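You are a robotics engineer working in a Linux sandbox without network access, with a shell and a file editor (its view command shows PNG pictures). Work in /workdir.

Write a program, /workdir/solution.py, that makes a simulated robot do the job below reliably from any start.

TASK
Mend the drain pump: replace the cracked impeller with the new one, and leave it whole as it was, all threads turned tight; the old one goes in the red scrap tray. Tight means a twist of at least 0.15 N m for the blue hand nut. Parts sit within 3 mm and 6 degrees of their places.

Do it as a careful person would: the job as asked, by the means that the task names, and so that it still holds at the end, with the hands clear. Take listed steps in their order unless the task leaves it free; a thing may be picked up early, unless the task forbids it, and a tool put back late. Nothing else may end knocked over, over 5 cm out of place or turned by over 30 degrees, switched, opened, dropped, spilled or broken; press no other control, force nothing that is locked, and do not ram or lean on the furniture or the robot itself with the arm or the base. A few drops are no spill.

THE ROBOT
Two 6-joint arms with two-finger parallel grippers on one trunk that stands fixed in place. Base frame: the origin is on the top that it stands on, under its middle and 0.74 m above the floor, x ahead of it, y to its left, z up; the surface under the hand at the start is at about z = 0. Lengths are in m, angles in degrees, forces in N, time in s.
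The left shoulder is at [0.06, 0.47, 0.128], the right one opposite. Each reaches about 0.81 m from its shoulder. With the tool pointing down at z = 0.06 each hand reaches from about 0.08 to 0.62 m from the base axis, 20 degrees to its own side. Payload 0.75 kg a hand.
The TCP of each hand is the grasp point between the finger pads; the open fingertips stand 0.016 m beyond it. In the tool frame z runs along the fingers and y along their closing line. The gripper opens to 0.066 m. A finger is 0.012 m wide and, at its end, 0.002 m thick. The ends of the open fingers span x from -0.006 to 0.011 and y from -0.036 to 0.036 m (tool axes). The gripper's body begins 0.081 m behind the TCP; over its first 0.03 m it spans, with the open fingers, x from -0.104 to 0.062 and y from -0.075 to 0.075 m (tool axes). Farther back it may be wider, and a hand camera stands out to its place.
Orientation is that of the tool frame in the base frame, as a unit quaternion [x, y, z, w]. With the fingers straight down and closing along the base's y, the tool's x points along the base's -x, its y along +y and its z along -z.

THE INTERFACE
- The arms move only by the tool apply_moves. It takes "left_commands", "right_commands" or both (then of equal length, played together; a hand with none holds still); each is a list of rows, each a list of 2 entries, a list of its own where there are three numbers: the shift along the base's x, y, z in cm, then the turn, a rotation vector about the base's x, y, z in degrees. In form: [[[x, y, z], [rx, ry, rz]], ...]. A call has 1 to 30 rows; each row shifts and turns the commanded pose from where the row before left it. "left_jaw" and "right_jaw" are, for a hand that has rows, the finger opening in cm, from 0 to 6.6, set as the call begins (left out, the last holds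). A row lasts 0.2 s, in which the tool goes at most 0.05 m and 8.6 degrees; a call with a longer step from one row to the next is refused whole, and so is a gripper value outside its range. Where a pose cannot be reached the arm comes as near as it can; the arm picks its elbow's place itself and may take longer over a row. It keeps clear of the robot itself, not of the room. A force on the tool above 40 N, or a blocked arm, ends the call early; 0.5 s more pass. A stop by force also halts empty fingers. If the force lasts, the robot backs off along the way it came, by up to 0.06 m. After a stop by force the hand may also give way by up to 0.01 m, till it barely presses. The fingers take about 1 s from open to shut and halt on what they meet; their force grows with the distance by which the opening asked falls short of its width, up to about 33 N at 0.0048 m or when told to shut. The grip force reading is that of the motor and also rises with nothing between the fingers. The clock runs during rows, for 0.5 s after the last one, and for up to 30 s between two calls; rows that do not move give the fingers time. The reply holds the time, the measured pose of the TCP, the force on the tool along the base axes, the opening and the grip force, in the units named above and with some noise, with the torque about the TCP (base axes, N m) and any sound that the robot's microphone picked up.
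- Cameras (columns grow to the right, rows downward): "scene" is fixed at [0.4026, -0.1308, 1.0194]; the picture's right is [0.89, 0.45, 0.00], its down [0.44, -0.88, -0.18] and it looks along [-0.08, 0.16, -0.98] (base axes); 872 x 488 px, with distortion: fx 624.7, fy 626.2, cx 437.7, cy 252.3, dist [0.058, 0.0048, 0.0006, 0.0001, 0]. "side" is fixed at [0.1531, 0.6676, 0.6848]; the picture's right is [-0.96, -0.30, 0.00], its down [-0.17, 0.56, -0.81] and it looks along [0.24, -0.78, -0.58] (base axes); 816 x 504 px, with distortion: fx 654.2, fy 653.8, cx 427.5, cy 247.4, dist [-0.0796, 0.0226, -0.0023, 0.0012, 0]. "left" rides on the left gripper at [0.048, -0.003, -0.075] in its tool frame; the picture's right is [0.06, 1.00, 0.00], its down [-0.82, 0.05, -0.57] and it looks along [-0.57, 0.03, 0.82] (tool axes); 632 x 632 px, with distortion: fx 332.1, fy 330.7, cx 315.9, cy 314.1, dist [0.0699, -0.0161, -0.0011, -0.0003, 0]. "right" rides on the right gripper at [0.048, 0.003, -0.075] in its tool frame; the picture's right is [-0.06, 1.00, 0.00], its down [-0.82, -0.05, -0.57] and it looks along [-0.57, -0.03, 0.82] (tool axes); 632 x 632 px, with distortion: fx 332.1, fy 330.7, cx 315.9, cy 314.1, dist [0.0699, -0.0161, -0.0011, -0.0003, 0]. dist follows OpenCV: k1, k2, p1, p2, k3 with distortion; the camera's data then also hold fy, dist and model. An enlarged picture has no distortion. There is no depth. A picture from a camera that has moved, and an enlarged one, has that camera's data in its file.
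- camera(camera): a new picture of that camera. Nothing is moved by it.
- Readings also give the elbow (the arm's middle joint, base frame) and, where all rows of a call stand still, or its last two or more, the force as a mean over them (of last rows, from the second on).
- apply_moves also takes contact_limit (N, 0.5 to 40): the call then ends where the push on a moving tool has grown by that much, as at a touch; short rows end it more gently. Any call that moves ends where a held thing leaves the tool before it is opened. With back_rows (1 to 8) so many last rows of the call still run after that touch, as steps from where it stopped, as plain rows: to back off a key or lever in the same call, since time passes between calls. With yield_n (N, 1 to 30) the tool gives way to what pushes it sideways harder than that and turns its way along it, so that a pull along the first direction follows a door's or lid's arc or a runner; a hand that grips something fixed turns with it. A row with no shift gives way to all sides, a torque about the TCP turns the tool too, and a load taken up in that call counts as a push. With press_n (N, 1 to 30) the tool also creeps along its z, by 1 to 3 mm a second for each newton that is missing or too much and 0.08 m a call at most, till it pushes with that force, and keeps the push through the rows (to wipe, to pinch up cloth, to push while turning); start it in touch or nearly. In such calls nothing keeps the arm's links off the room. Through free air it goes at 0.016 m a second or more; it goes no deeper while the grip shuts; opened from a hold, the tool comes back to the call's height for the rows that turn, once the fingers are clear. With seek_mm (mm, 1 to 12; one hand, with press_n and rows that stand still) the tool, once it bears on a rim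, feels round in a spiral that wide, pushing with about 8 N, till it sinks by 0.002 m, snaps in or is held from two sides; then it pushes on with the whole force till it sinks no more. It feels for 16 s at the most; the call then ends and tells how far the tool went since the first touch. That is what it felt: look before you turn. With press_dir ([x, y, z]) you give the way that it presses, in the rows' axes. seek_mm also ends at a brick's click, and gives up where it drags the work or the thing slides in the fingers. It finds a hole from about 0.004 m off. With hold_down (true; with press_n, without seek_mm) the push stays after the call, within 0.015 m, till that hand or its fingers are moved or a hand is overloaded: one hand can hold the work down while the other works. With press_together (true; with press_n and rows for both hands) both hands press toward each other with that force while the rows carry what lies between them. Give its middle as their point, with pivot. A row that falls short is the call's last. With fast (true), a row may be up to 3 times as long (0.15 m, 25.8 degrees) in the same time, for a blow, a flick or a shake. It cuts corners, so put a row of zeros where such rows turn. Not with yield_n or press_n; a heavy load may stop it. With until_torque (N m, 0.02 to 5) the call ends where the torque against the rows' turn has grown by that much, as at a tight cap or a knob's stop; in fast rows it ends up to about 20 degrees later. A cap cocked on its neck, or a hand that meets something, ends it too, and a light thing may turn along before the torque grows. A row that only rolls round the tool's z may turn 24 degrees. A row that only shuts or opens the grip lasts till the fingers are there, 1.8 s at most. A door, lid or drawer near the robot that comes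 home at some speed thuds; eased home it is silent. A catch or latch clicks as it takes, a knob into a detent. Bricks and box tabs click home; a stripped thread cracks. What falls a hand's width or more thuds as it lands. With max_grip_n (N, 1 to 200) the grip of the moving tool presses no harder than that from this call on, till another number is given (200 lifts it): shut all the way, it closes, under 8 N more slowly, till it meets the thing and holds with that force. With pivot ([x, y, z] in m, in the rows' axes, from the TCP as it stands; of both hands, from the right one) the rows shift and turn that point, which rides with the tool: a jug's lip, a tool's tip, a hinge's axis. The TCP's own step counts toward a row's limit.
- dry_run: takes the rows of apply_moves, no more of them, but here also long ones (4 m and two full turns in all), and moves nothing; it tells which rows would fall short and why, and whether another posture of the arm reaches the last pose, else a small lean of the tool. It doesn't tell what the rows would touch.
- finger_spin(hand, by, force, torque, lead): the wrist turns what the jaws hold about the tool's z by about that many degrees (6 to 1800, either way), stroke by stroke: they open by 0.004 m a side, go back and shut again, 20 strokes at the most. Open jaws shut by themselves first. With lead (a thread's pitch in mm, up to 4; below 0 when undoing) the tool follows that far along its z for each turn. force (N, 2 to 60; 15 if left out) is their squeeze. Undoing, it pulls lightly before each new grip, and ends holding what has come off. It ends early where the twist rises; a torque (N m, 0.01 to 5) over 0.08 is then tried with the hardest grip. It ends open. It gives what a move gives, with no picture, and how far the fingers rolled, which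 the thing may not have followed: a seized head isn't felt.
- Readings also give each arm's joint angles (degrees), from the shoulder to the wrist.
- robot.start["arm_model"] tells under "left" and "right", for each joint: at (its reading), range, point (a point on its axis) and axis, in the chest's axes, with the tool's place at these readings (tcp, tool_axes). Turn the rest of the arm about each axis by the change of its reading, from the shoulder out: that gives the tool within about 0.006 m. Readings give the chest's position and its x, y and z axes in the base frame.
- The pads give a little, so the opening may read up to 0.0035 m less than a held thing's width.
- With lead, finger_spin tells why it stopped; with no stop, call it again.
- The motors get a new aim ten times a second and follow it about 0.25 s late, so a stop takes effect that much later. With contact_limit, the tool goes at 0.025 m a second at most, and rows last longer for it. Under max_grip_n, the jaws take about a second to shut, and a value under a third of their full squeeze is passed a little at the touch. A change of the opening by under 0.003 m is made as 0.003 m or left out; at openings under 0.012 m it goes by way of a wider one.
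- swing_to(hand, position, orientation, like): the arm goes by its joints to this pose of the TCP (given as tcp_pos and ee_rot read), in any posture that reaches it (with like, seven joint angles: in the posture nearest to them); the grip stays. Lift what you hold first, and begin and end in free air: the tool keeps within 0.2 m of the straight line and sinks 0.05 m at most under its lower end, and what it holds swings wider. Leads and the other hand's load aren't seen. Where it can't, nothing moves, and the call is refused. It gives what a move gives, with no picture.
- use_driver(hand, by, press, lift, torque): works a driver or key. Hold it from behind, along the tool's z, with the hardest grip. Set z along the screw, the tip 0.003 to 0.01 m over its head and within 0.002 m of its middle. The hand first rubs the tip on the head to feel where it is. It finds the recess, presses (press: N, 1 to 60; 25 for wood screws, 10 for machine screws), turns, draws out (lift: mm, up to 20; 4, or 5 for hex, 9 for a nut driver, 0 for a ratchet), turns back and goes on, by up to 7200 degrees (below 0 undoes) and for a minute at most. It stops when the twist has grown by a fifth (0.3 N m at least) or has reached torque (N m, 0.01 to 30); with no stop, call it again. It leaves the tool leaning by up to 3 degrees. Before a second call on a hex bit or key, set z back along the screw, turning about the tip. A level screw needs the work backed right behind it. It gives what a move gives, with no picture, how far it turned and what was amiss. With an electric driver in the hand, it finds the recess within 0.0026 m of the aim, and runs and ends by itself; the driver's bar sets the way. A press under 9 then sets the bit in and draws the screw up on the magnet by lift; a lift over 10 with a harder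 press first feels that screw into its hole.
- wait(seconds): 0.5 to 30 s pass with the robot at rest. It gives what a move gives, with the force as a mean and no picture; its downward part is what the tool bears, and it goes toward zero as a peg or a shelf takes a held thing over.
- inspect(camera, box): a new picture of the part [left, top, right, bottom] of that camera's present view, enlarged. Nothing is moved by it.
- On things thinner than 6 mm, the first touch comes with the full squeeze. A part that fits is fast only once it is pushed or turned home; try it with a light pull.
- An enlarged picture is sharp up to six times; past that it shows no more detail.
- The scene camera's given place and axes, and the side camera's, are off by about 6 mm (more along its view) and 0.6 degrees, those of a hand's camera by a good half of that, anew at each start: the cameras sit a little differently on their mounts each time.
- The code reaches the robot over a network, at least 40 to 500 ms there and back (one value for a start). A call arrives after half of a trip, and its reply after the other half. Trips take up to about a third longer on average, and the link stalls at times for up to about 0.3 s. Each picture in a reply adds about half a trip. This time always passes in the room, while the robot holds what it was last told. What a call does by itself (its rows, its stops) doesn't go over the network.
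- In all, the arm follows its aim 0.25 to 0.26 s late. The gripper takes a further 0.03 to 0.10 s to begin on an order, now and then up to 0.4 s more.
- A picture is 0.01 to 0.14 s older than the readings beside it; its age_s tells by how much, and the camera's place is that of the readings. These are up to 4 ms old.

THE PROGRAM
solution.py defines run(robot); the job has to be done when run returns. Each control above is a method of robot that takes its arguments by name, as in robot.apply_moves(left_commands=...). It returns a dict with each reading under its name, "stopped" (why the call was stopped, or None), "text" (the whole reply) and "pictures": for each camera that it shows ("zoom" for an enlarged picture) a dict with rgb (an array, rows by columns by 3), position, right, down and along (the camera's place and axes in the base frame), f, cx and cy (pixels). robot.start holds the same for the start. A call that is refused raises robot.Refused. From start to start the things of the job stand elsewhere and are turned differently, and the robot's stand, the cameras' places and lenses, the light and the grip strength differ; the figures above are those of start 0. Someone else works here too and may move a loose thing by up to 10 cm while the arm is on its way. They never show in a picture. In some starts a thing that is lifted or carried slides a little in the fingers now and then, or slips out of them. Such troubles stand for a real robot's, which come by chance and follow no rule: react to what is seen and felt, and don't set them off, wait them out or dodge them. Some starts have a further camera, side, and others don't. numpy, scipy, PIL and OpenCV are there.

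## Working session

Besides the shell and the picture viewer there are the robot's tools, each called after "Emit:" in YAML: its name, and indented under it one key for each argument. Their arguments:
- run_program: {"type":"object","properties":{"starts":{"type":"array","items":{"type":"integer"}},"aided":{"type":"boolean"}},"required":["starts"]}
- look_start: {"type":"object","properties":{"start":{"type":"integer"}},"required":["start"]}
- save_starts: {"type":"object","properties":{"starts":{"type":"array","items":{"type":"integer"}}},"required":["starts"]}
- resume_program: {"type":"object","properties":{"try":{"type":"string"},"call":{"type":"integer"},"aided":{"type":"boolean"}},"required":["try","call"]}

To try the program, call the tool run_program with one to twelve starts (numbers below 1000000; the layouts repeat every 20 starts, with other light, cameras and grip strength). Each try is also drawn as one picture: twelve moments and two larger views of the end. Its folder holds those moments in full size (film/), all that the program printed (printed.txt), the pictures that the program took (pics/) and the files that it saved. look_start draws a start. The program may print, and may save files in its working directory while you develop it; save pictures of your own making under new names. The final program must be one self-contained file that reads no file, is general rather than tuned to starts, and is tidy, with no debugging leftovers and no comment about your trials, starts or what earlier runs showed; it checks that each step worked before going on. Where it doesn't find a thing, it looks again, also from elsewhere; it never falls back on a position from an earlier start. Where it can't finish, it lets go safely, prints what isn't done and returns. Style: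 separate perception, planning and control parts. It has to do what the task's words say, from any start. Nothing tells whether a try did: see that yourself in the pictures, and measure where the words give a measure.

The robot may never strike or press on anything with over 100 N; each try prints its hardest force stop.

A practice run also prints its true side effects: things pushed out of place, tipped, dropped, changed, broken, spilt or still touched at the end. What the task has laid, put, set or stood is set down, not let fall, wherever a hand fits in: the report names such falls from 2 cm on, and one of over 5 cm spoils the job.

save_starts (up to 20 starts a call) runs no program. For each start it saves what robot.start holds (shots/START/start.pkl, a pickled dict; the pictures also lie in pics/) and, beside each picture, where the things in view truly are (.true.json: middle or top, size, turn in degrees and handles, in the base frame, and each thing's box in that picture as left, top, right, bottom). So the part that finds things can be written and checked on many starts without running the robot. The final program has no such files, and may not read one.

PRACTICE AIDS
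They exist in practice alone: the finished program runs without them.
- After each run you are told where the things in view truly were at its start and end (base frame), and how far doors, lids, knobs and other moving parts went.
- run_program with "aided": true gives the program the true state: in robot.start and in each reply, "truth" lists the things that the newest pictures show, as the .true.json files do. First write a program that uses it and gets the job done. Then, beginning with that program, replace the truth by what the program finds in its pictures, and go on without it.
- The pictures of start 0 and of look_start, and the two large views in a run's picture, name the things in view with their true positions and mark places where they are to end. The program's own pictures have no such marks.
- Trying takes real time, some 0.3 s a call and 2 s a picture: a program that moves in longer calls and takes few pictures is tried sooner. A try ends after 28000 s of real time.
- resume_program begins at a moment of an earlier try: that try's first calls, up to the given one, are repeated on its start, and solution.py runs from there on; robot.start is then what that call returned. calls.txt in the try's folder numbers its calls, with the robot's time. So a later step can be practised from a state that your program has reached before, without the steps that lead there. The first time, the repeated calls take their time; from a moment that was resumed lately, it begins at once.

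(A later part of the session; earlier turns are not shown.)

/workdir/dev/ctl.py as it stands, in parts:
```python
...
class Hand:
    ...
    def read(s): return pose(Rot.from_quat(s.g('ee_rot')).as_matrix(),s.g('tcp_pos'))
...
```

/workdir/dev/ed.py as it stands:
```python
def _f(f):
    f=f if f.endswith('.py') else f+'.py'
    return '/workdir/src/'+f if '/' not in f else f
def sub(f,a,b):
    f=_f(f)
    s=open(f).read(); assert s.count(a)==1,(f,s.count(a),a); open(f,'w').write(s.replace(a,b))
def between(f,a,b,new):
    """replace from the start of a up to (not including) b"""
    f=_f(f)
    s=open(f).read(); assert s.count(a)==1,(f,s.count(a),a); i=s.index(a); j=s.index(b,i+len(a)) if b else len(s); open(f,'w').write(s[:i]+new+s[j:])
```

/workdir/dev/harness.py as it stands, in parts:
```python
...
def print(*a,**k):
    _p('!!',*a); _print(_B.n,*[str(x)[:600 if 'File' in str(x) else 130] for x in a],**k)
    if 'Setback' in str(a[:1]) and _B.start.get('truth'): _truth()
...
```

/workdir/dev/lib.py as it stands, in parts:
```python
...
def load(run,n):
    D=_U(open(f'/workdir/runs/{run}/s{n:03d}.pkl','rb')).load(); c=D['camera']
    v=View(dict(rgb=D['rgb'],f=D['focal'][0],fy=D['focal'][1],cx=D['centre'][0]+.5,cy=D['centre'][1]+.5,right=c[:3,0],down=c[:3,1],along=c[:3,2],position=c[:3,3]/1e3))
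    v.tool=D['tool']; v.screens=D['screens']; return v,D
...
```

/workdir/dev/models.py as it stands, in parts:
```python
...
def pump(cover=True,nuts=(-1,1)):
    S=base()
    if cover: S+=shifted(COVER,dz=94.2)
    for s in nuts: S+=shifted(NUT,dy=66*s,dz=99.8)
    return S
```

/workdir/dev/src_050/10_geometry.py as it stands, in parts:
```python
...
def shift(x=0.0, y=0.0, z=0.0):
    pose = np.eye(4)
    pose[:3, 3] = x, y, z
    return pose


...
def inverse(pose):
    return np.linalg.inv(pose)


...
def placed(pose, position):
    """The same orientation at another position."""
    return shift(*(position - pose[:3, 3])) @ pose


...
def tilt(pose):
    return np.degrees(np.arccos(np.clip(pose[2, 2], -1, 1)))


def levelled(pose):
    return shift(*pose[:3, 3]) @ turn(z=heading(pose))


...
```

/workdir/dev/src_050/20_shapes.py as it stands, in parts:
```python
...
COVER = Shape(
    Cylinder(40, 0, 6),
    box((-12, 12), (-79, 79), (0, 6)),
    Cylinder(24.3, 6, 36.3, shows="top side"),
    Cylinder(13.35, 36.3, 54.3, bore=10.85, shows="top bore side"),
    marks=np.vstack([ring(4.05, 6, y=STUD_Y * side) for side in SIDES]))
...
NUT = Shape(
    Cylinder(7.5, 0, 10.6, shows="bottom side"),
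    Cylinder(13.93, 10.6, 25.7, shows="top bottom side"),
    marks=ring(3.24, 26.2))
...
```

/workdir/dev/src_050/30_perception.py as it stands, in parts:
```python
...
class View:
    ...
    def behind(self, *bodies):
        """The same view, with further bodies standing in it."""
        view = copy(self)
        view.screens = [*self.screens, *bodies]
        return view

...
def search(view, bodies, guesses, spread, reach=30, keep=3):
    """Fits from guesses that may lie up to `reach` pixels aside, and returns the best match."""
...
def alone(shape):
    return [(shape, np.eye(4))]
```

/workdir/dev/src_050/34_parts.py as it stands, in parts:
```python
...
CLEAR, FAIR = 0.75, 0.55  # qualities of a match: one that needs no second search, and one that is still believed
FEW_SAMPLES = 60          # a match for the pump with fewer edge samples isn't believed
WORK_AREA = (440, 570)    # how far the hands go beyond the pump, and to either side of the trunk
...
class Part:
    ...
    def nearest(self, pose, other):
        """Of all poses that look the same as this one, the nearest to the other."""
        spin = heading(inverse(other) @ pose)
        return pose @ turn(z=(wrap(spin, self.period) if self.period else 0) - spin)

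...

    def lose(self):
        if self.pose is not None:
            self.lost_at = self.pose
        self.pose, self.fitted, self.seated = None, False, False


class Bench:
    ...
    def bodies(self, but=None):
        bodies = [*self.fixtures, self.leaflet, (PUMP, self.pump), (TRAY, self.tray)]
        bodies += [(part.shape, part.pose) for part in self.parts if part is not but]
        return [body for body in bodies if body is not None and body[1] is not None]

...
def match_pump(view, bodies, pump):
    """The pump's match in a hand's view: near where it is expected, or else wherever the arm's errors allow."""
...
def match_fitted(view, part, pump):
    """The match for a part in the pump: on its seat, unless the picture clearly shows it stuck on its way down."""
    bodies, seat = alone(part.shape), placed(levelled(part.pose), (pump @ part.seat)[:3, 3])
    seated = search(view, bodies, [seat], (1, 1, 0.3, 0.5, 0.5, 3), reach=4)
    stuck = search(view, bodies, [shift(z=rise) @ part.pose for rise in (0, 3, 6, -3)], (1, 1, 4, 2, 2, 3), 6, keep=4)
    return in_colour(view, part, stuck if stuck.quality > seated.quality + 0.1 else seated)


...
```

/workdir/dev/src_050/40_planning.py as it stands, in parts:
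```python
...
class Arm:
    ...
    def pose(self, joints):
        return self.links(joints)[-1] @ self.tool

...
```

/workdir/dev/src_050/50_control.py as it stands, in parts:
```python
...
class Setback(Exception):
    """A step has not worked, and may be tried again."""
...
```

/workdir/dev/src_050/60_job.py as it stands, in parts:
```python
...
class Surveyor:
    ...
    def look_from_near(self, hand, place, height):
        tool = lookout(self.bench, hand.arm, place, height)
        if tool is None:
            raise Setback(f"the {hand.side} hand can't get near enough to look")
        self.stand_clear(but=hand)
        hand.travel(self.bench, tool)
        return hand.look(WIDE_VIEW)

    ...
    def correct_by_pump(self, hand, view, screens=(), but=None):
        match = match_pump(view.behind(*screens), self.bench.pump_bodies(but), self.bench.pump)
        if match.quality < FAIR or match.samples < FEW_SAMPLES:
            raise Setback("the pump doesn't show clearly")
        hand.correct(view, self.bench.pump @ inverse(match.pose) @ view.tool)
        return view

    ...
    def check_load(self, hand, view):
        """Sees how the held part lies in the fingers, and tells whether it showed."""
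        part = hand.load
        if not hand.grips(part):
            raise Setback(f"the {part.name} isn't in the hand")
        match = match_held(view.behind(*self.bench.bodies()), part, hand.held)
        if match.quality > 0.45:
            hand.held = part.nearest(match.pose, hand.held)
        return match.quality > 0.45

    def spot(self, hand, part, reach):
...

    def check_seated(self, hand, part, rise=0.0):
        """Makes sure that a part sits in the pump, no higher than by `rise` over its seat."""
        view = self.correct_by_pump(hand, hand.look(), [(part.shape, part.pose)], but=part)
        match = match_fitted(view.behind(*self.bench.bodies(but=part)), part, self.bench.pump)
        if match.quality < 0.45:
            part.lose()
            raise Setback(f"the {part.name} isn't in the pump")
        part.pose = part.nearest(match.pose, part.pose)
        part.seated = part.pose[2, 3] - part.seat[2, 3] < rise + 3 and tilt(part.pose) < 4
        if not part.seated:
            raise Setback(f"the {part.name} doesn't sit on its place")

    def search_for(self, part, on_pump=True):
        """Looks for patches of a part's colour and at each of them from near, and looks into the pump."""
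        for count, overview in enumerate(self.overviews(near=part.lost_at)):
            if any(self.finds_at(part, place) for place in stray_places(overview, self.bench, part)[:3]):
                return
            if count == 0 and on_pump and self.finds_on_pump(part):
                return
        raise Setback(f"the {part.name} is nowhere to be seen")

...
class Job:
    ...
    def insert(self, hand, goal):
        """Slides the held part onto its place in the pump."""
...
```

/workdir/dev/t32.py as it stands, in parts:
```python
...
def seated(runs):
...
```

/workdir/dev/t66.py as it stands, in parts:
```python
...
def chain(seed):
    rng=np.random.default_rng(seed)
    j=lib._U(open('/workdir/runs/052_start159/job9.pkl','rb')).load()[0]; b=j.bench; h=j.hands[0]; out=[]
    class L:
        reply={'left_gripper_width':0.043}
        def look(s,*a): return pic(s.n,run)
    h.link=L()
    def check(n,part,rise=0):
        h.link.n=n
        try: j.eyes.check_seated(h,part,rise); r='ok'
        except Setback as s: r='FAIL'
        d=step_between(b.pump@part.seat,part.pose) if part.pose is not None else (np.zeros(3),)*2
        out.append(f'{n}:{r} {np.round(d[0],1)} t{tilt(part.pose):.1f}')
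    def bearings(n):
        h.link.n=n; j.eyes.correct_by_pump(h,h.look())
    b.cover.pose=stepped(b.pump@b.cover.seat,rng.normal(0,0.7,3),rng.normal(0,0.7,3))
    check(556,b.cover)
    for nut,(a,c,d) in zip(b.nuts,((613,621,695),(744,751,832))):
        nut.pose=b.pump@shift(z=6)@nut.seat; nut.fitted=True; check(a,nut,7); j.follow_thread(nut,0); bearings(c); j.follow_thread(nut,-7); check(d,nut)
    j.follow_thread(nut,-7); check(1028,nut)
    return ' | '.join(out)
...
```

```bash
cd /workdir; cat > dev/t67.py <<'E'
import sys,re; sys.path.insert(0,'/workdir/dev')
from t54 import *
RUNS=[f'034_start{k}' for k in range(100,112)]+['052_start159','030_start52','031_start73','031_start94','030_start75','030_start76','030_start57','031_start98','030_start79']
def one(run):
    L=open(f'/workdir/runs/{run}/log.txt').read().split('=== step 9')[-1].splitlines(); out=[]
    for i,l in enumerate(L):
        if '> check_seated' in l and 'hand nut' in l:
            ns=[(int(m.group(1)),m.group(2)) for m in map(lambda x:re.search(r'search#(\d+) (\w+)',x),L[i+1:i+7]) if m]
            a=[n for n,k in ns if k=='PUMP']; c=[n for n,k in ns if k=='NUT']
            if not a or not c: continue
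            v,D=load(run,a[0]); w,E=load(run,c[0]); pump=D['guesses'][0]; nut=E['guesses'][0]
            if load(run,c[1])[1]['guesses'][0][2,3]>101.5: continue
            k=[q for q,(s,_) in enumerate(D['bodies']) if s is COVER][0]; C=D['bodies'][k][1]; off=C[:3,3]-(0,0,94); row=[]
            for var in (C,placed(levelled(C),np.r_[off[:2],94]),placed(levelled(C),np.r_[np.clip(off[:2]/2,-.7,.7),94]),placed(levelled(C),np.r_[0,0,94.])):
                B=list(D['bodies']); B[k]=(COVER,var); m=match_pump(v,B,pump); u=copy(v); T=pump@inverse(m.pose); u.camera=T@v.camera; u.screens=[(v.screens[0][0],T@v.screens[0][1])]
                s=search(u,alone(NUT),[shift(z=r)@nut for r in (0,3,6,-3)],(1,1,4,2,2,3),6,keep=4); d=(s.pose-nut)[:3,3]
                row+= [d[2],np.hypot(*d[:2]),m.quality]
            out.append(np.r_[off,row])
    return out
if __name__=='__main__':
    with Pool(2) as P: R=np.array(sum(P.map(one,RUNS),[]))
    print(len(R),'stored cover offset: sd',R[:,:3].std(0),'max',np.abs(R[:,:3]).max(0))
    for k,n in enumerate(('as measured','seat height','seat height, half aside','on the seat')):
        z,a,q=R[:,3+3*k:6+3*k].T; print(f'{n:24} nut height mean {z.mean():.2f} sd {z.std():.2f} max {z.max():.1f} | aside mean {a.mean():.2f} max {a.max():.1f} | pump q {q.mean():.3f} min {q.min():.2f}')
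E
python3 dev/t67.py
```

```text
multiprocessing.pool.RemoteTraceback: 
"""
Traceback (most recent call last):
  File "/workdir/dev/t67.py", line 12, in one
    if load(run,c[1])[1]['guesses'][0][2,3]>101.5: continue
                ~^^^
IndexError: list index out of range
"""

The above exception was the direct cause of the following exception:

Traceback (most recent call last):
  File "/workdir/dev/t67.py", line 21, in <module>
    with Pool(2) as P: R=np.array(sum(P.map(one,RUNS),[]))
                                      ~~~~~^^^^^^^^^^
IndexError: list index out of range
```

```bash
cd /workdir; python3 - <<'E'
s=open('dev/t67.py').read()
s=s.replace("if load(run,c[1])[1]['guesses'][0][2,3]>101.5: continue","if load(run,c[-1])[1]['guesses'][0][2,3]>101.5 or len(c)<2: continue")
open('dev/t67.py','w').write(s)
E
python3 dev/t67.py 2>&1 | tail -6
```

```text
28 stored cover offset: sd [0.41 0.57 0.17] max [1.12 1.16 0.36]
as measured              nut height mean 0.43 sd 0.41 max 1.7 | aside mean 0.32 max 0.9 | pump q 0.849 min 0.74
seat height              nut height mean 0.47 sd 0.42 max 1.8 | aside mean 0.32 max 0.9 | pump q 0.855 min 0.74
seat height, half aside  nut height mean 0.40 sd 0.46 max 1.6 | aside mean 0.54 max 1.0 | pump q 0.847 min 0.74
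on the seat              nut height mean 0.47 sd 0.48 max 1.4 | aside mean 0.85 max 1.8 | pump q 0.829 min 0.73
```

```bash
cd /workdir/dev; python3 - <<'E'
from ed import *
between('60_job','''    def check_seated(self''','''    def search_for(''','''    def close_views(self, hand, part):
        """Views of a part in the pump: from where the hand is, then from farther up."""
        yield hand.look()
        yield self.look_from_near(hand, part.pose, part.mouth + part.grip_height + 40)

    def check_seated(self, hand, part, rise=0.0):
        """Makes sure that a part sits in the pump, no higher than by `rise` over its seat."""
        for view in self.close_views(hand, part):
            self.correct_by_pump(hand, view, [(part.shape, part.pose)], but=part)
            match = match_fitted(view.behind(*self.bench.bodies(but=part)), part, self.bench.pump)
            if part.take_seat(match, self.bench.pump, rise):
                return
        if match.quality < POOR:
            part.lose()
            raise Setback(f"the {part.name} isn't in the pump")
        part.pose = part.nearest(match.pose, part.pose)
        raise Setback(f"the {part.name} doesn't sit on its place")

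''')
sub('60_job','''        if match.quality > 0.45:
            hand.held = part.nearest(match.pose, hand.held)
        return match.quality > 0.45
''','''        if match.quality > POOR:
            hand.held = part.nearest(match.pose, hand.held)
        return match.quality > POOR
''')
sub('34_parts','''FEW_SAMPLES = 60 ''','''POOR = 0.45               # the least quality for a part whose place is known beforehand
FEW_SAMPLES = 60 ''')
sub('34_parts','''    def lose(self):''','''    def take_seat(self, match, pump, rise):
        """Whether a match shows it seated. If so, it takes that pose as far as the seat's play and the rise allow."""
        seat = (pump @ self.seat)[:3, 3]
        offset = match.pose[:3, 3] - seat
        self.seated = match.quality >= POOR and offset[2] < rise + 3 and tilt(match.pose) < 4
        if self.seated:
            place = seat + np.clip(offset, (-1.1, -1.1, 0), (1.1, 1.1, rise))
            self.pose = placed(levelled(self.nearest(match.pose, self.pose)), place)
        return self.seated

    def lose(self):''')
E
cd ..; sed -i 's/^    h.link=L()/    h.link=L(); j.eyes.close_views=lambda hand,part:iter([hand.look()])/' dev/t66.py; python3 dev/t66.py; awk 'length>120' src/*.py
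```

```text
556:ok [-1.1  1.1  0. ] t0.0 | 613:ok [-1.1 -1.1  5.4] t0.0 | 695:ok [-1.1 -0.2  0. ] t0.0 | 744:ok [-1.1  1.1  5.6] t0.0 | 832:ok [-1.1 -0.2  0. ] t0.0 | 1028:ok [-1.   0.4  0. ] t0.0
556:ok [-0.6  1.1  0. ] t0.0 | 613:ok [-1.1 -1.1  5.5] t0.0 | 695:ok [-0.6 -0.1  0. ] t0.0 | 744:ok [-1.   1.1  5.5] t0.0 | 832:ok [-0.8  0.6  0. ] t0.0 | 1028:ok [-0.9  0.6  0. ] t0.0
556:ok [-1.1  1.1  0. ] t0.0 | 613:ok [-1.1 -1.1  5.4] t0.0 | 695:ok [-1.1 -0.8  0. ] t0.0 | 744:ok [-1.1  1.1  5.5] t0.0 | 832:ok [-1.1  0.7  0. ] t0.0 | 1028:ok [-1.1  0.8  0. ] t0.0
556:ok [-1.1  1.1  0. ] t0.0 | 613:ok [-1.1 -1.1  5.4] t0.0 | 695:ok [-1.1 -0.8  0. ] t0.0 | 744:ok [-1.1  1.1  5.5] t0.0 | 832:ok [-1.1  0.7  0. ] t0.0 | 1028:ok [-1.1  0.9  0. ] t0.0
556:ok [-1.   1.1  0. ] t0.0 | 613:ok [-0.5 -0.8  5.2] t0.0 | 695:ok [-0.6 -0.5  0. ] t0.0 | 744:ok [-1.1  1.1  5.5] t0.0 | 832:ok [-1.1  0.8  0. ] t0.0 | 1028:ok [-1.1  0.   0. ] t0.0
556:ok [-1.1  1.1  0. ] t0.0 | 613:ok [-0.6 -0.8  5.2] t0.0 | 695:ok [-0.7 -0.5  0. ] t0.0 | 744:ok [-1.1  1.1  5.5] t0.0 | 832:ok [-1.1  0.8  0. ] t0.0 | 1028:ok [-1.1  0.   0. ] t0.0
556:ok [-1.1  1.1  0. ] t0.0 | 613:ok [-1.1 -1.1  5.4] t0.0 | 695:ok [-1.1 -0.8  0. ] t0.0 | 744:ok [-1.1  1.1  5.5] t0.0 | 832:ok [-1.1  0.7  0. ] t0.0 | 1028:ok [-1.1  0.8  0. ] t0.0
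556:ok [-1.1  1.1  0. ] t0.0 | 613:ok [-1.1 -1.1  5.4] t0.0 | 695:ok [-1.1 -0.2  0. ] t0.0 | 744:ok [-1.1  1.1  5.6] t0.0 | 832:ok [-1.1 -0.2  0. ] t0.0 | 1028:ok [-1.   0.5  0. ] t0.0
```

```bash
cd /workdir; ls; ls src dev; wc -l src/*
```

```text
__pycache__
dev
pics
runs
shots
solution.py
src
start0
v
dev:
Ts.pkl
__pycache__
build.py
cases.py
ctl.py
ctx.py
drops.py
e_drop.py
e_hidden.py
e_lay.py
e_reach.py
e_roll.py
e_screw.py
e_swing.py
e_tip.py
e_torque.py
e_trunk.py
ed.py
fit.py
harness.py
ins.py
kin.py
lay.py
lib.py
models.py
mont.py
plot.py
pm.py
qs.py
see.py
sol_035.py
sol_045.py
sol_050.py
src_025
src_027
src_033
src_035
src_045
src_050
t1.py
t10.py
t11.py
t2.py
t20.py
t21.py
t22.py
t3.py
t30.py
t31.py
t32.py
t33.py
t34.py
t35.py
t4.py
t40.py
t41.py
t42.py
t43.py
t44.py
t45.py
t46.py
t5.py
t50.py
t51.py
t52.py
t53.py
t54.py
t55.py
t56.py
t57.py
t58.py
t59.py
t6.py
t60.py
t61.py
t62.py
t63.py
t64.py
t65.py
t66.py
t67.py
t7.py
t70.py
t71.py
t72.py
t8.py
t9.py

src:
10_geometry.py
20_shapes.py
30_perception.py
32_finding.py
34_parts.py
40_planning.py
50_control.py
60_job.py
  103 src/10_geometry.py
  220 src/20_shapes.py
  191 src/30_perception.py
  105 src/32_finding.py
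  243 src/34_parts.py
  285 src/40_planning.py
  238 src/50_control.py
  496 src/60_job.py
 1881 total
```

```bash
cd /workdir; cat src/60_job.py
```

```text
# ======================================================================================
# Control: looking at the bench
# ======================================================================================

class Surveyor:
    """Keeps what is known of the bench, and of the hands' true poses, up to date."""

    def __init__(self, link, bench, hands):
        self.link, self.bench, self.hands = link, bench, hands
        self.scene_error = np.eye(4)

    def stand_clear(self, but=None):
        for hand in self.hands:
            if hand is not but or hand.adrift:
                hand.rest(self.bench)

    def look_at_scene(self):
        self.stand_clear()
        view = self.link.look("scene")
        view.camera = self.scene_error @ view.camera
        return view

    def overviews(self, near=None):
        """Wide views of the bench: from the fixed cameras, then from the hands, first of all over the given place."""
        yield self.look_at_scene()
        if "side" in self.link.start["pictures"]:
            yield self.link.look("side")
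        stands = [(hand, shift(x, side * y, 300) @ turn(z=side * angle) @ DOWN) for hand, side in zip(self.hands, SIDES)
                  for x, y, angle in ((170, 170, 0), (300, 230, -90), (300, 150, 170))]
        if near is not None:
            hand = self.nearest_hand(near)
            stands.insert(0, (hand, lookout(self.bench, hand.arm, near, 260)))
        for hand, tool in stands:
            if tool is not None and self.bench.clearance(transform(tool, OPEN_GRIPPER)) > 25:
                self.stand_clear(but=hand)
                hand.travel(self.bench, tool)
                yield hand.look(WIDE_VIEW)

    def find(self, name, finder):
        for view in self.overviews():
            found = finder(view)
            if found is not None:
                return found
        raise Setback(f"the {name} is nowhere to be seen")

    def look_from_near(self, hand, place, height):
        tool = lookout(self.bench, hand.arm, place, height)
        if tool is None:
            raise Setback(f"the {hand.side} hand can't get near enough to look")
        self.stand_clear(but=hand)
        hand.travel(self.bench, tool)
        return hand.look(WIDE_VIEW)

    def nearest_hand(self, place):
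        return min(self.hands, key=lambda hand: hand.arm.stretch(place @ DOWN))

    def calibrate(self, hand):
        """Finds out how the camera sits on the hand, against whichever part of the table shows the fingers best."""
        for aside in (0, 100, 200):
            hand.travel(self.bench, shift(y=-aside * np.sign(hand.arm.shoulder[1])) @ hand.resting_pose)
            eye = calibrate_eye(hand.look(WIDE_VIEW), hand.opening)
            if eye is not None:
                hand.eye, hand.resting = eye, aside == 0
                return
        raise Setback(f"the {hand.side} fingers don't show clearly")

    def survey(self):
        """Finds the pump and all else. From then on, the true frame is that of the hand nearest to the pump."""
        bench, self.scene_error = self.bench, np.eye(4)
        for hand in self.hands:
            self.calibrate(hand)
        bench.leaflet = find_leaflet(self.look_at_scene())
        from_afar = self.find("pump", find_pump)
        bench.place_pump(from_afar)
        hand = self.nearest_hand(from_afar)
        view = self.look_from_near(hand, from_afar, 195)
        match = right_way_round(view, match_pump(view, CLOSED_PUMP, from_afar))
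        if match.quality < FAIR:
            raise Setback("the pump doesn't show clearly")
        upright = turn(z=heading(match.pose) + wrap(heading(from_afar) - heading(match.pose), 180))
        tool = upright @ inverse(match.pose) @ view.tool
        bench.place_pump(shift(*(view.tool - tool)[:2, 3]) @ upright)
        hand.correct(view, shift(*bench.pump[:2, 3]) @ tool)
        self.scene_error = shift(*(bench.pump - from_afar)[:2, 3])
        self.take_stock()
        self.search_for(bench.new_impeller, on_pump=False)

    def take_stock(self):
        """Looks where the tray stands and where the table is bare, since loose things may have been moved."""
        bench, view = self.bench, self.look_at_scene()
        bench.bare = bare_table([view, *[hand.look(WIDE_VIEW) for hand in self.hands]])
        bench.tray, bench.leaflet = find_tray(view), find_leaflet(view) or bench.leaflet
        if bench.tray is None:
            bench.tray = self.find("scrap tray", find_tray)

    def align(self, hand):
        """Corrects the hand's pose by a look at the pump from a safe height."""
        self.correct_by_pump(hand, self.look_from_near(hand, self.bench.pump, 195))

    def make_ready(self, hand):
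        self.stand_clear(but=hand)
        if not hand.aligned:
            self.align(hand)

    def correct_by_pump(self, hand, view, screens=(), but=None):
        match = match_pump(view.behind(*screens), self.bench.pump_bodies(but), self.bench.pump)
        if match.quality < FAIR or match.samples < FEW_SAMPLES:
            raise Setback("the pump doesn't show clearly")
        hand.correct(view, self.bench.pump @ inverse(match.pose) @ view.tool)
        return view

    def take_bearings(self, hand):
        """Corrects the hand's pose, and that of what it holds, by a look at the pump from close by."""
        view = hand.look()
        if hand.load and not self.check_load(hand, view):
            raise Setback(f"the {hand.load.name} doesn't show clearly in the fingers")
        self.correct_by_pump(hand, view, [(hand.load.shape, view.tool @ hand.held)] if hand.load else [])

    def check_load(self, hand, view):
        """Sees how the held part lies in the fingers, and tells whether it showed."""
        part = hand.load
        if not hand.grips(part):
            raise Setback(f"the {part.name} isn't in the hand")
        match = match_held(view.behind(*self.bench.bodies()), part, hand.held)
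        if match.quality > POOR:
            hand.held = part.nearest(match.pose, hand.held)
        return match.quality > POOR

    def spot(self, hand, part, reach):
        """Finds a loose part near where it is expected in the hand's view."""
        match = match_part(hand.look().behind(*self.bench.bodies(but=part)), part, reach)
        if not part.take_pose(match):
            part.lose()
            raise Setback(f"the {part.name} isn't where it was")

    def close_views(self, hand, part):
        """Views of a part in the pump: from where the hand is, then from farther up."""
        yield hand.look()
        yield self.look_from_near(hand, part.pose, part.mouth + part.grip_height + 40)

    def check_seated(self, hand, part, rise=0.0):
        """Makes sure that a part sits in the pump, no higher than by `rise` over its seat."""
        for view in self.close_views(hand, part):
            self.correct_by_pump(hand, view, [(part.shape, part.pose)], but=part)
            match = match_fitted(view.behind(*self.bench.bodies(but=part)), part, self.bench.pump)
            if part.take_seat(match, self.bench.pump, rise):
                return
        if match.quality < POOR:
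            part.lose()
            raise Setback(f"the {part.name} isn't in the pump")
        part.pose = part.nearest(match.pose, part.pose)
        raise Setback(f"the {part.name} doesn't sit on its place")

    def search_for(self, part, on_pump=True):
        """Looks for patches of a part's colour and at each of them from near, and looks into the pump."""
        for count, overview in enumerate(self.overviews(near=part.lost_at)):
            if any(self.finds_at(part, place) for place in stray_places(overview, self.bench, part)[:3]):
                return
            if count == 0 and on_pump and self.finds_on_pump(part):
                return
        raise Setback(f"the {part.name} is nowhere to be seen")

    def finds_at(self, part, place):
        hand = self.nearest_hand(place)
        if hand.arm.stretch(place @ DOWN) > hand.arm.reach + 60 or lookout(self.bench, hand.arm, place, 110) is None:
            return False
        self.make_ready(hand)
        view = self.look_from_near(hand, place, 110).behind(*self.bench.bodies(but=part))
        places = [near for near in stray_places(view, self.bench, part) if apart(near, place) < 100]
        return part.take_pose(match_stray(view, self.bench, part, places[:2] or [place]))

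    def finds_on_pump(self, part):
        pump, hand = self.bench.pump, self.nearest_hand(self.bench.pump)
        view = self.correct_by_pump(hand, self.look_from_near(hand, pump, part.mouth + part.grip_height + 40))
        view = view.behind(*self.bench.bodies(but=part))
        places = [shift(z=100) @ place for place in patches(view, part.colour, part.radius, 100 + part.middle[2])]
        places = [place for place in places if apart(place, pump) < 90][:3]
        match = best_supported(match_fallen_back(view, part, pump), match_stray(view, self.bench, part, places))
        if not part.take_pose(match):
            return False
        part.fitted = apart(part.pose, pump @ part.seat) < 2.5 and tilt(part.pose) < 5
        return True


# ======================================================================================
# Control: the job
# ======================================================================================

FIRM_LEAN = 25.0   # a part that is held at a greater lean swivels in the fingers when it is pushed home
STROKE_RISE = 0.9  # how far a nut travels in one full stroke of the wrist
TIGHT = 0.30       # N m as read: the 0.15 N m asked for, the wrist's friction and a margin


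class Job:
    def __init__(self, robot):
        link = Link(robot)
        self.hands = [Hand(link, "left"), Hand(link, "right")]
        self.bench = Bench([hand.arm.shoulder for hand in self.hands])
        self.eyes = Surveyor(link, self.bench, self.hands)

    # ---- picking up

    def plan(self, part, goals):
        if part.pose is None:
            self.eyes.search_for(part)
        plan = plan_transfer(self.bench, self.hands, part, goals)
        if plan is None:
            if part.pose[2, 3] < 60:
                self.nudge(part)
            part.lose()
            raise Setback(f"no hand could take the {part.name} to its place from where it lay")
        self.eyes.make_ready(plan.hand)
        return plan

    def nudge(self, part):
        """Pushes a part a little way over the table, if there is room for that."""
        stroke = plan_nudge(self.bench, self.hands, part)
        if stroke is not None:
            hand, start, end = stroke
            self.eyes.make_ready(hand)
            hand.travel(self.bench, shift(z=60) @ start)
            hand.set_jaws(part.radius)
            hand.settle(shift(z=60) @ start, aside=1.5)
            if not hand.creep(start, step=9, force=10, lag=12):
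                hand.move(end, stride=5, learning=0)
            hand.lift(60)

    def sight(self, hand, part, reach):
        if part.fitted:
            self.eyes.take_bearings(hand)
        else:
            self.eyes.spot(hand, part, reach)

    def reach_for(self, part, goals):
        """Brings the open fingers round a part, in a way that lets them take it to one of the goals."""
        for _ in range(3):
            plan = self.plan(part, goals)
            hand, expected = plan.hand, part.pose
            hand.travel(self.bench, backed_off(expected @ plan.hold, expected, max(25, headroom(part, expected))))
            hand.set_jaws(part.opening(plan.hold))
            self.sight(hand, part, reach=60)
            move, rotation = step_between(expected, part.pose)
            if np.linalg.norm(move[:2]) < 12 and np.linalg.norm(rotation) < 10:
                break
        hand.settle(backed_off(part.pose @ plan.hold, part.pose, 20), aside=1.5)
        hand.move(part.pose @ plan.hold)
        self.sight(hand, part, reach=24)
        hand.settle(part.pose @ plan.hold, aside=0.8)
        return plan

    def pick_up(self, part, plan):
        hand = plan.hand
        if part.thread and part.fitted:
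            self.unscrew(hand, part)
        else:
            hand.grip(part)
        held = centred(part.nearest(inverse(hand.pose) @ part.pose, inverse(plan.hold)))
        lifted, step = shift(z=headroom(part, part.pose)) @ part.pose, 7 if part.pose[2, 3] > 60 else 50
        part.lose()
        target = placed(hand.pose, (lifted @ inverse(held))[:3, 3])
        if hand.creep(target, step, force=30, lag=min(15, 0.8 * (target - hand.pose)[2, 3] + 1)):
            raise Setback(f"the {part.name} doesn't come away")
        hand.load, hand.held = part, held
        self.eyes.check_load(hand, hand.look())

    def fetch(self, part, goals):
        """Picks a part up so that it can be taken to a goal, and returns the hand that holds it and that goal."""
        for _ in range(4):
            plan = self.reach_for(part, goals)
            self.pick_up(part, plan)
            if not plan.is_stopover:
                return plan.hand, plan.goal
            self.set_down(plan.hand, plan.goal)
        raise Setback(f"the {part.name} can't be laid so that a hand can take it to its place")

    # ---- putting down

    def set_down(self, hand, goal):
        """Lowers the held part until the table bears it, and lets go."""
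        part = hand.load
        hand.travel(self.bench, shift(z=45) @ goal @ inverse(hand.held))
        is_known = self.eyes.check_load(hand, hand.look())
        tool = goal @ inverse(hand.held)
        if is_known and hand.creep(shift(z=10) @ tool, step=9, force=10, lag=14):
            raise Setback(f"something is in the way of the {part.name}")
        fingertips = transform(tool, fingers(hand.opening).corners)[:, 2].min()
        if not hand.creep(shift(z=-15 - fingertips) @ tool, step=3, force=8):
            raise Setback(f"the {part.name} doesn't meet the table")
        hand.let_go()
        part.pose = levelled(part.pose) if is_known and tilt(goal) < 5 else None
        hand.move(backed_off(hand.pose, goal, 45))
        if part.pose is None:
            self.eyes.search_for(part)
        else:
            self.eyes.spot(hand, part, reach=24)

    def hover(self, hand, above):
        """Brings the held part exactly to a pose over the pump."""
        for _ in range(4):
            self.eyes.take_bearings(hand)
            if tilt(hand.held @ DOWN) > FIRM_LEAN + 12:
                raise Setback(f"the {hand.load.name} has swivelled in the fingers")
            move, rotation = step_between(hand.pose @ hand.held, above)
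            if np.linalg.norm(move[:2]) < 0.6 and abs(move[2]) < 2 and np.linalg.norm(rotation[:2]) < 1.5:
                return
            hand.settle(above @ inverse(hand.held), aside=0.4)

    def feel_in(self, hand, goal):
        """Lowers the held part, sliding it toward its place where it bears on a rim. Tells whether it went in."""
        tool = goal @ inverse(hand.held)
        for _ in range(4):
            hand.creep(shift(z=-10) @ tool, step=3.5, force=14, lag=7)
            self.eyes.take_bearings(hand)
            miss = step_between(hand.pose @ hand.held, goal)[0]
            if -miss[2] < (5 if hand.load.thread else 2.4):
                return True
            if tilt(hand.pose @ hand.held) > 6:
                break
            hand.relax()
            tool = shift(*(hand.pose - tool)[:2, 3] + miss[:2] + unit(miss[:2])) @ tool
            hand.move(shift(z=hand.pose[2, 3] - tool[2, 3] - 1) @ tool, learning=0)
        return False

    def insert(self, hand, goal):
        """Slides the held part onto its place in the pump."""
        part = hand.load
        above = shift(z=part.mouth + 3 - goal[2, 3]) @ goal
        hand.travel(self.bench, shift(z=12) @ above @ inverse(hand.held))
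        for _ in range(5):
            self.hover(hand, above)
            if self.feel_in(hand, goal):
                return
            hand.relax()
            hand.move(above @ inverse(hand.held))
        raise Setback(f"the {part.name} doesn't go onto its place")

    # ---- the nuts

    def wind_back(self, hand, nut, twist):
        """Opens the fingers, turns the hand to the start of a stroke and takes hold of the nut again."""
        hand.relax(opening=nut.opening())
        if hand.adrift:
            raise Setback(f"the {hand.side} hand has to take a new hold of the nut")
        hand.roll(twist - hand.twist)
        if hand.settle(nut.pose @ hold_on(nut, heading(hand.pose @ DOWN) - heading(nut.pose), 0), aside=1.0) > 3.5:
            raise Setback(f"the {hand.side} hand doesn't come to rest at the nut")
        hand.grip(nut)

    def follow_thread(self, nut, rise):
        seat = self.bench.pump @ nut.seat
        nut.pose = shift(z=np.clip(nut.pose[2, 3] + rise - seat[2, 3], 0, nut.thread)) @ seat

    def follows_pull(self, hand, nut):
        """Whether the nut in the fingers is off its thread."""
        before = hand.pose[2, 3]
        hand.lift(5, learning=0)
        if hand.pose[2, 3] - before > 2 and hand.reading("contact_force")[2] > -10:
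            self.follow_thread(nut, nut.thread)
            nut.pose = shift(z=hand.pose[2, 3] - before) @ nut.pose
            return True
        hand.relax()
        return False

    def unscrew(self, hand, nut):
        """Turns a nut stroke by stroke, until it follows a light pull."""
        if not nut.seated:
            hand.grip(nut)
            if self.follows_pull(hand, nut):
                return
        for _ in range(14):
            self.wind_back(hand, nut, -ROLL_LIMIT)
            hand.roll(ROLL_LIMIT - hand.twist, rise=STROKE_RISE)
            self.follow_thread(nut, STROKE_RISE)
            if self.follows_pull(hand, nut):
                return
        raise Setback("a nut doesn't come off")

    def screw_on(self, hand, nut):
        """Turns a nut stroke by stroke, and in small steps at the end, until the wrist reads a tight twist."""
        for _ in range(14):
            self.follow_thread(nut, -STROKE_RISE)
            self.wind_back(hand, nut, ROLL_LIMIT)
            hand.lift(-2, learning=0)
            hand.roll(-ROLL_LIMIT - hand.twist, rise=-STROKE_RISE, rate=8, until_torque=0.12)
            for _ in range(24):
                if hand.twist < 5 - ROLL_LIMIT:
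                    break
                hand.roll(-3)
                if hand.reading("wrist_torque")[2] >= TIGHT:
                    hand.relax()
                    return
            hand.relax()
        nut.seated = False
        raise Setback("a nut doesn't come tight")

    # ---- the steps; each may be called again after a setback

    def take_off(self, part):
        self.eyes.take_stock()
        if part.pose is None:
            self.eyes.search_for(part)
        if part.pose[2, 3] > 60:
            spots = {hand.arm: free_spots(self.bench, [hand.arm], part, heading(part.pose)) for hand in self.hands}
            self.set_down(*self.fetch(part, lambda arm, hold: spots[arm]))

    def scrap(self, part):
        self.eyes.take_stock()
        if part.pose is None:
            self.eyes.search_for(part)
        if not self.bench.in_tray(part):
            floor = self.bench.tray @ shift(z=TRAY_FLOOR)
            self.set_down(*self.fetch(part, lambda arm, hold: [floor @ way for way in WAYS]))
            self.eyes.take_stock()
        if not self.bench.in_tray(part):
            part.lose()
            raise Setback(f"the {part.name} isn't in the tray")

    def put_on(self, part):
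        if part.seated:
            return
        seat = self.bench.pump @ shift(z=part.thread) @ part.seat
        goals = [seat @ turn(z=angle) for angle in range(0, 360, 15 if part.thread else part.period or 360)]
        hand, goal = self.fetch(part, lambda arm, hold: goals if tilt(hold @ DOWN) < FIRM_LEAN else [])
        self.insert(hand, goal)
        hand.let_go()
        part.fitted = True
        hand.lift(20)
        self.eyes.check_seated(hand, part, rise=part.thread)

    def fasten(self, nut):
        self.put_on(nut)
        self.follow_thread(nut, 0)
        plan = self.reach_for(nut, lambda arm, hold: [nut.pose])
        hand = plan.hand
        self.screw_on(hand, nut)
        hand.set_jaws(nut.opening())
        hand.lift(25)
        hand.travel(self.bench, shift(z=25) @ nut.pose @ plan.hold)
        self.eyes.check_seated(hand, nut)

    def steps(self):
        bench = self.bench
        return [("find the pump and the parts", self.eyes.survey, ()),
                *[(f"take the {part.name} off", self.take_off, (part,))
                  for part in (*bench.nuts, bench.cover, bench.sieve)],
                ("put the cracked impeller in the tray", self.scrap, (bench.old_impeller,)),
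                *[(f"fit the {part.name}", self.put_on, (part,))
                  for part in (bench.new_impeller, bench.sieve, bench.cover)],
                *[("screw the hand nut on", self.fasten, (nut,)) for nut in bench.nuts],
                ("take the hands away", self.eyes.stand_clear, ())]

    # ---- setbacks

    def free_hands(self):
        """Lifts the hands away from the work, and sets down what they still hold."""
        for hand in self.hands:
            hand.aligned = False
            if not hand.resting:
                hand.relax()
                if hand.load and not hand.grips(hand.load):
                    hand.load.lost_at, hand.load = hand.pose @ hand.held, None
                if not hand.load:
                    hand.set_jaws(max(hand.opening, 43))
                hand.lift(30)
        self.eyes.stand_clear()
        for hand in self.hands:
            if hand.load:
                self.eyes.take_stock()
                place = place_to_leave(self.bench, hand)
                if place is None:
                    raise Setback(f"there is no room to set the {hand.load.name} down")
                self.set_down(hand, place)

    def attempt(self, step, *arguments):
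        """Carries a step out, anew after each setback. Tells whether it worked."""
        for setbacks in range(8):
            try:
                if setbacks:
                    self.free_hands()
                step(*arguments)
                return True
            except Setback as setback:
                print(f"Setback: {setback}.")
        return False


def run(robot):
    job = Job(robot)
    steps = job.steps()
    for done, (_, step, arguments) in enumerate(steps):
        if not job.attempt(step, *arguments):
            job.attempt(job.free_hands)
            job.attempt(job.eyes.stand_clear)
            print("Not done: " + "; ".join(name for name, _, _ in steps[done:]) + ".")
            return
    print("The pump is mended.")
```

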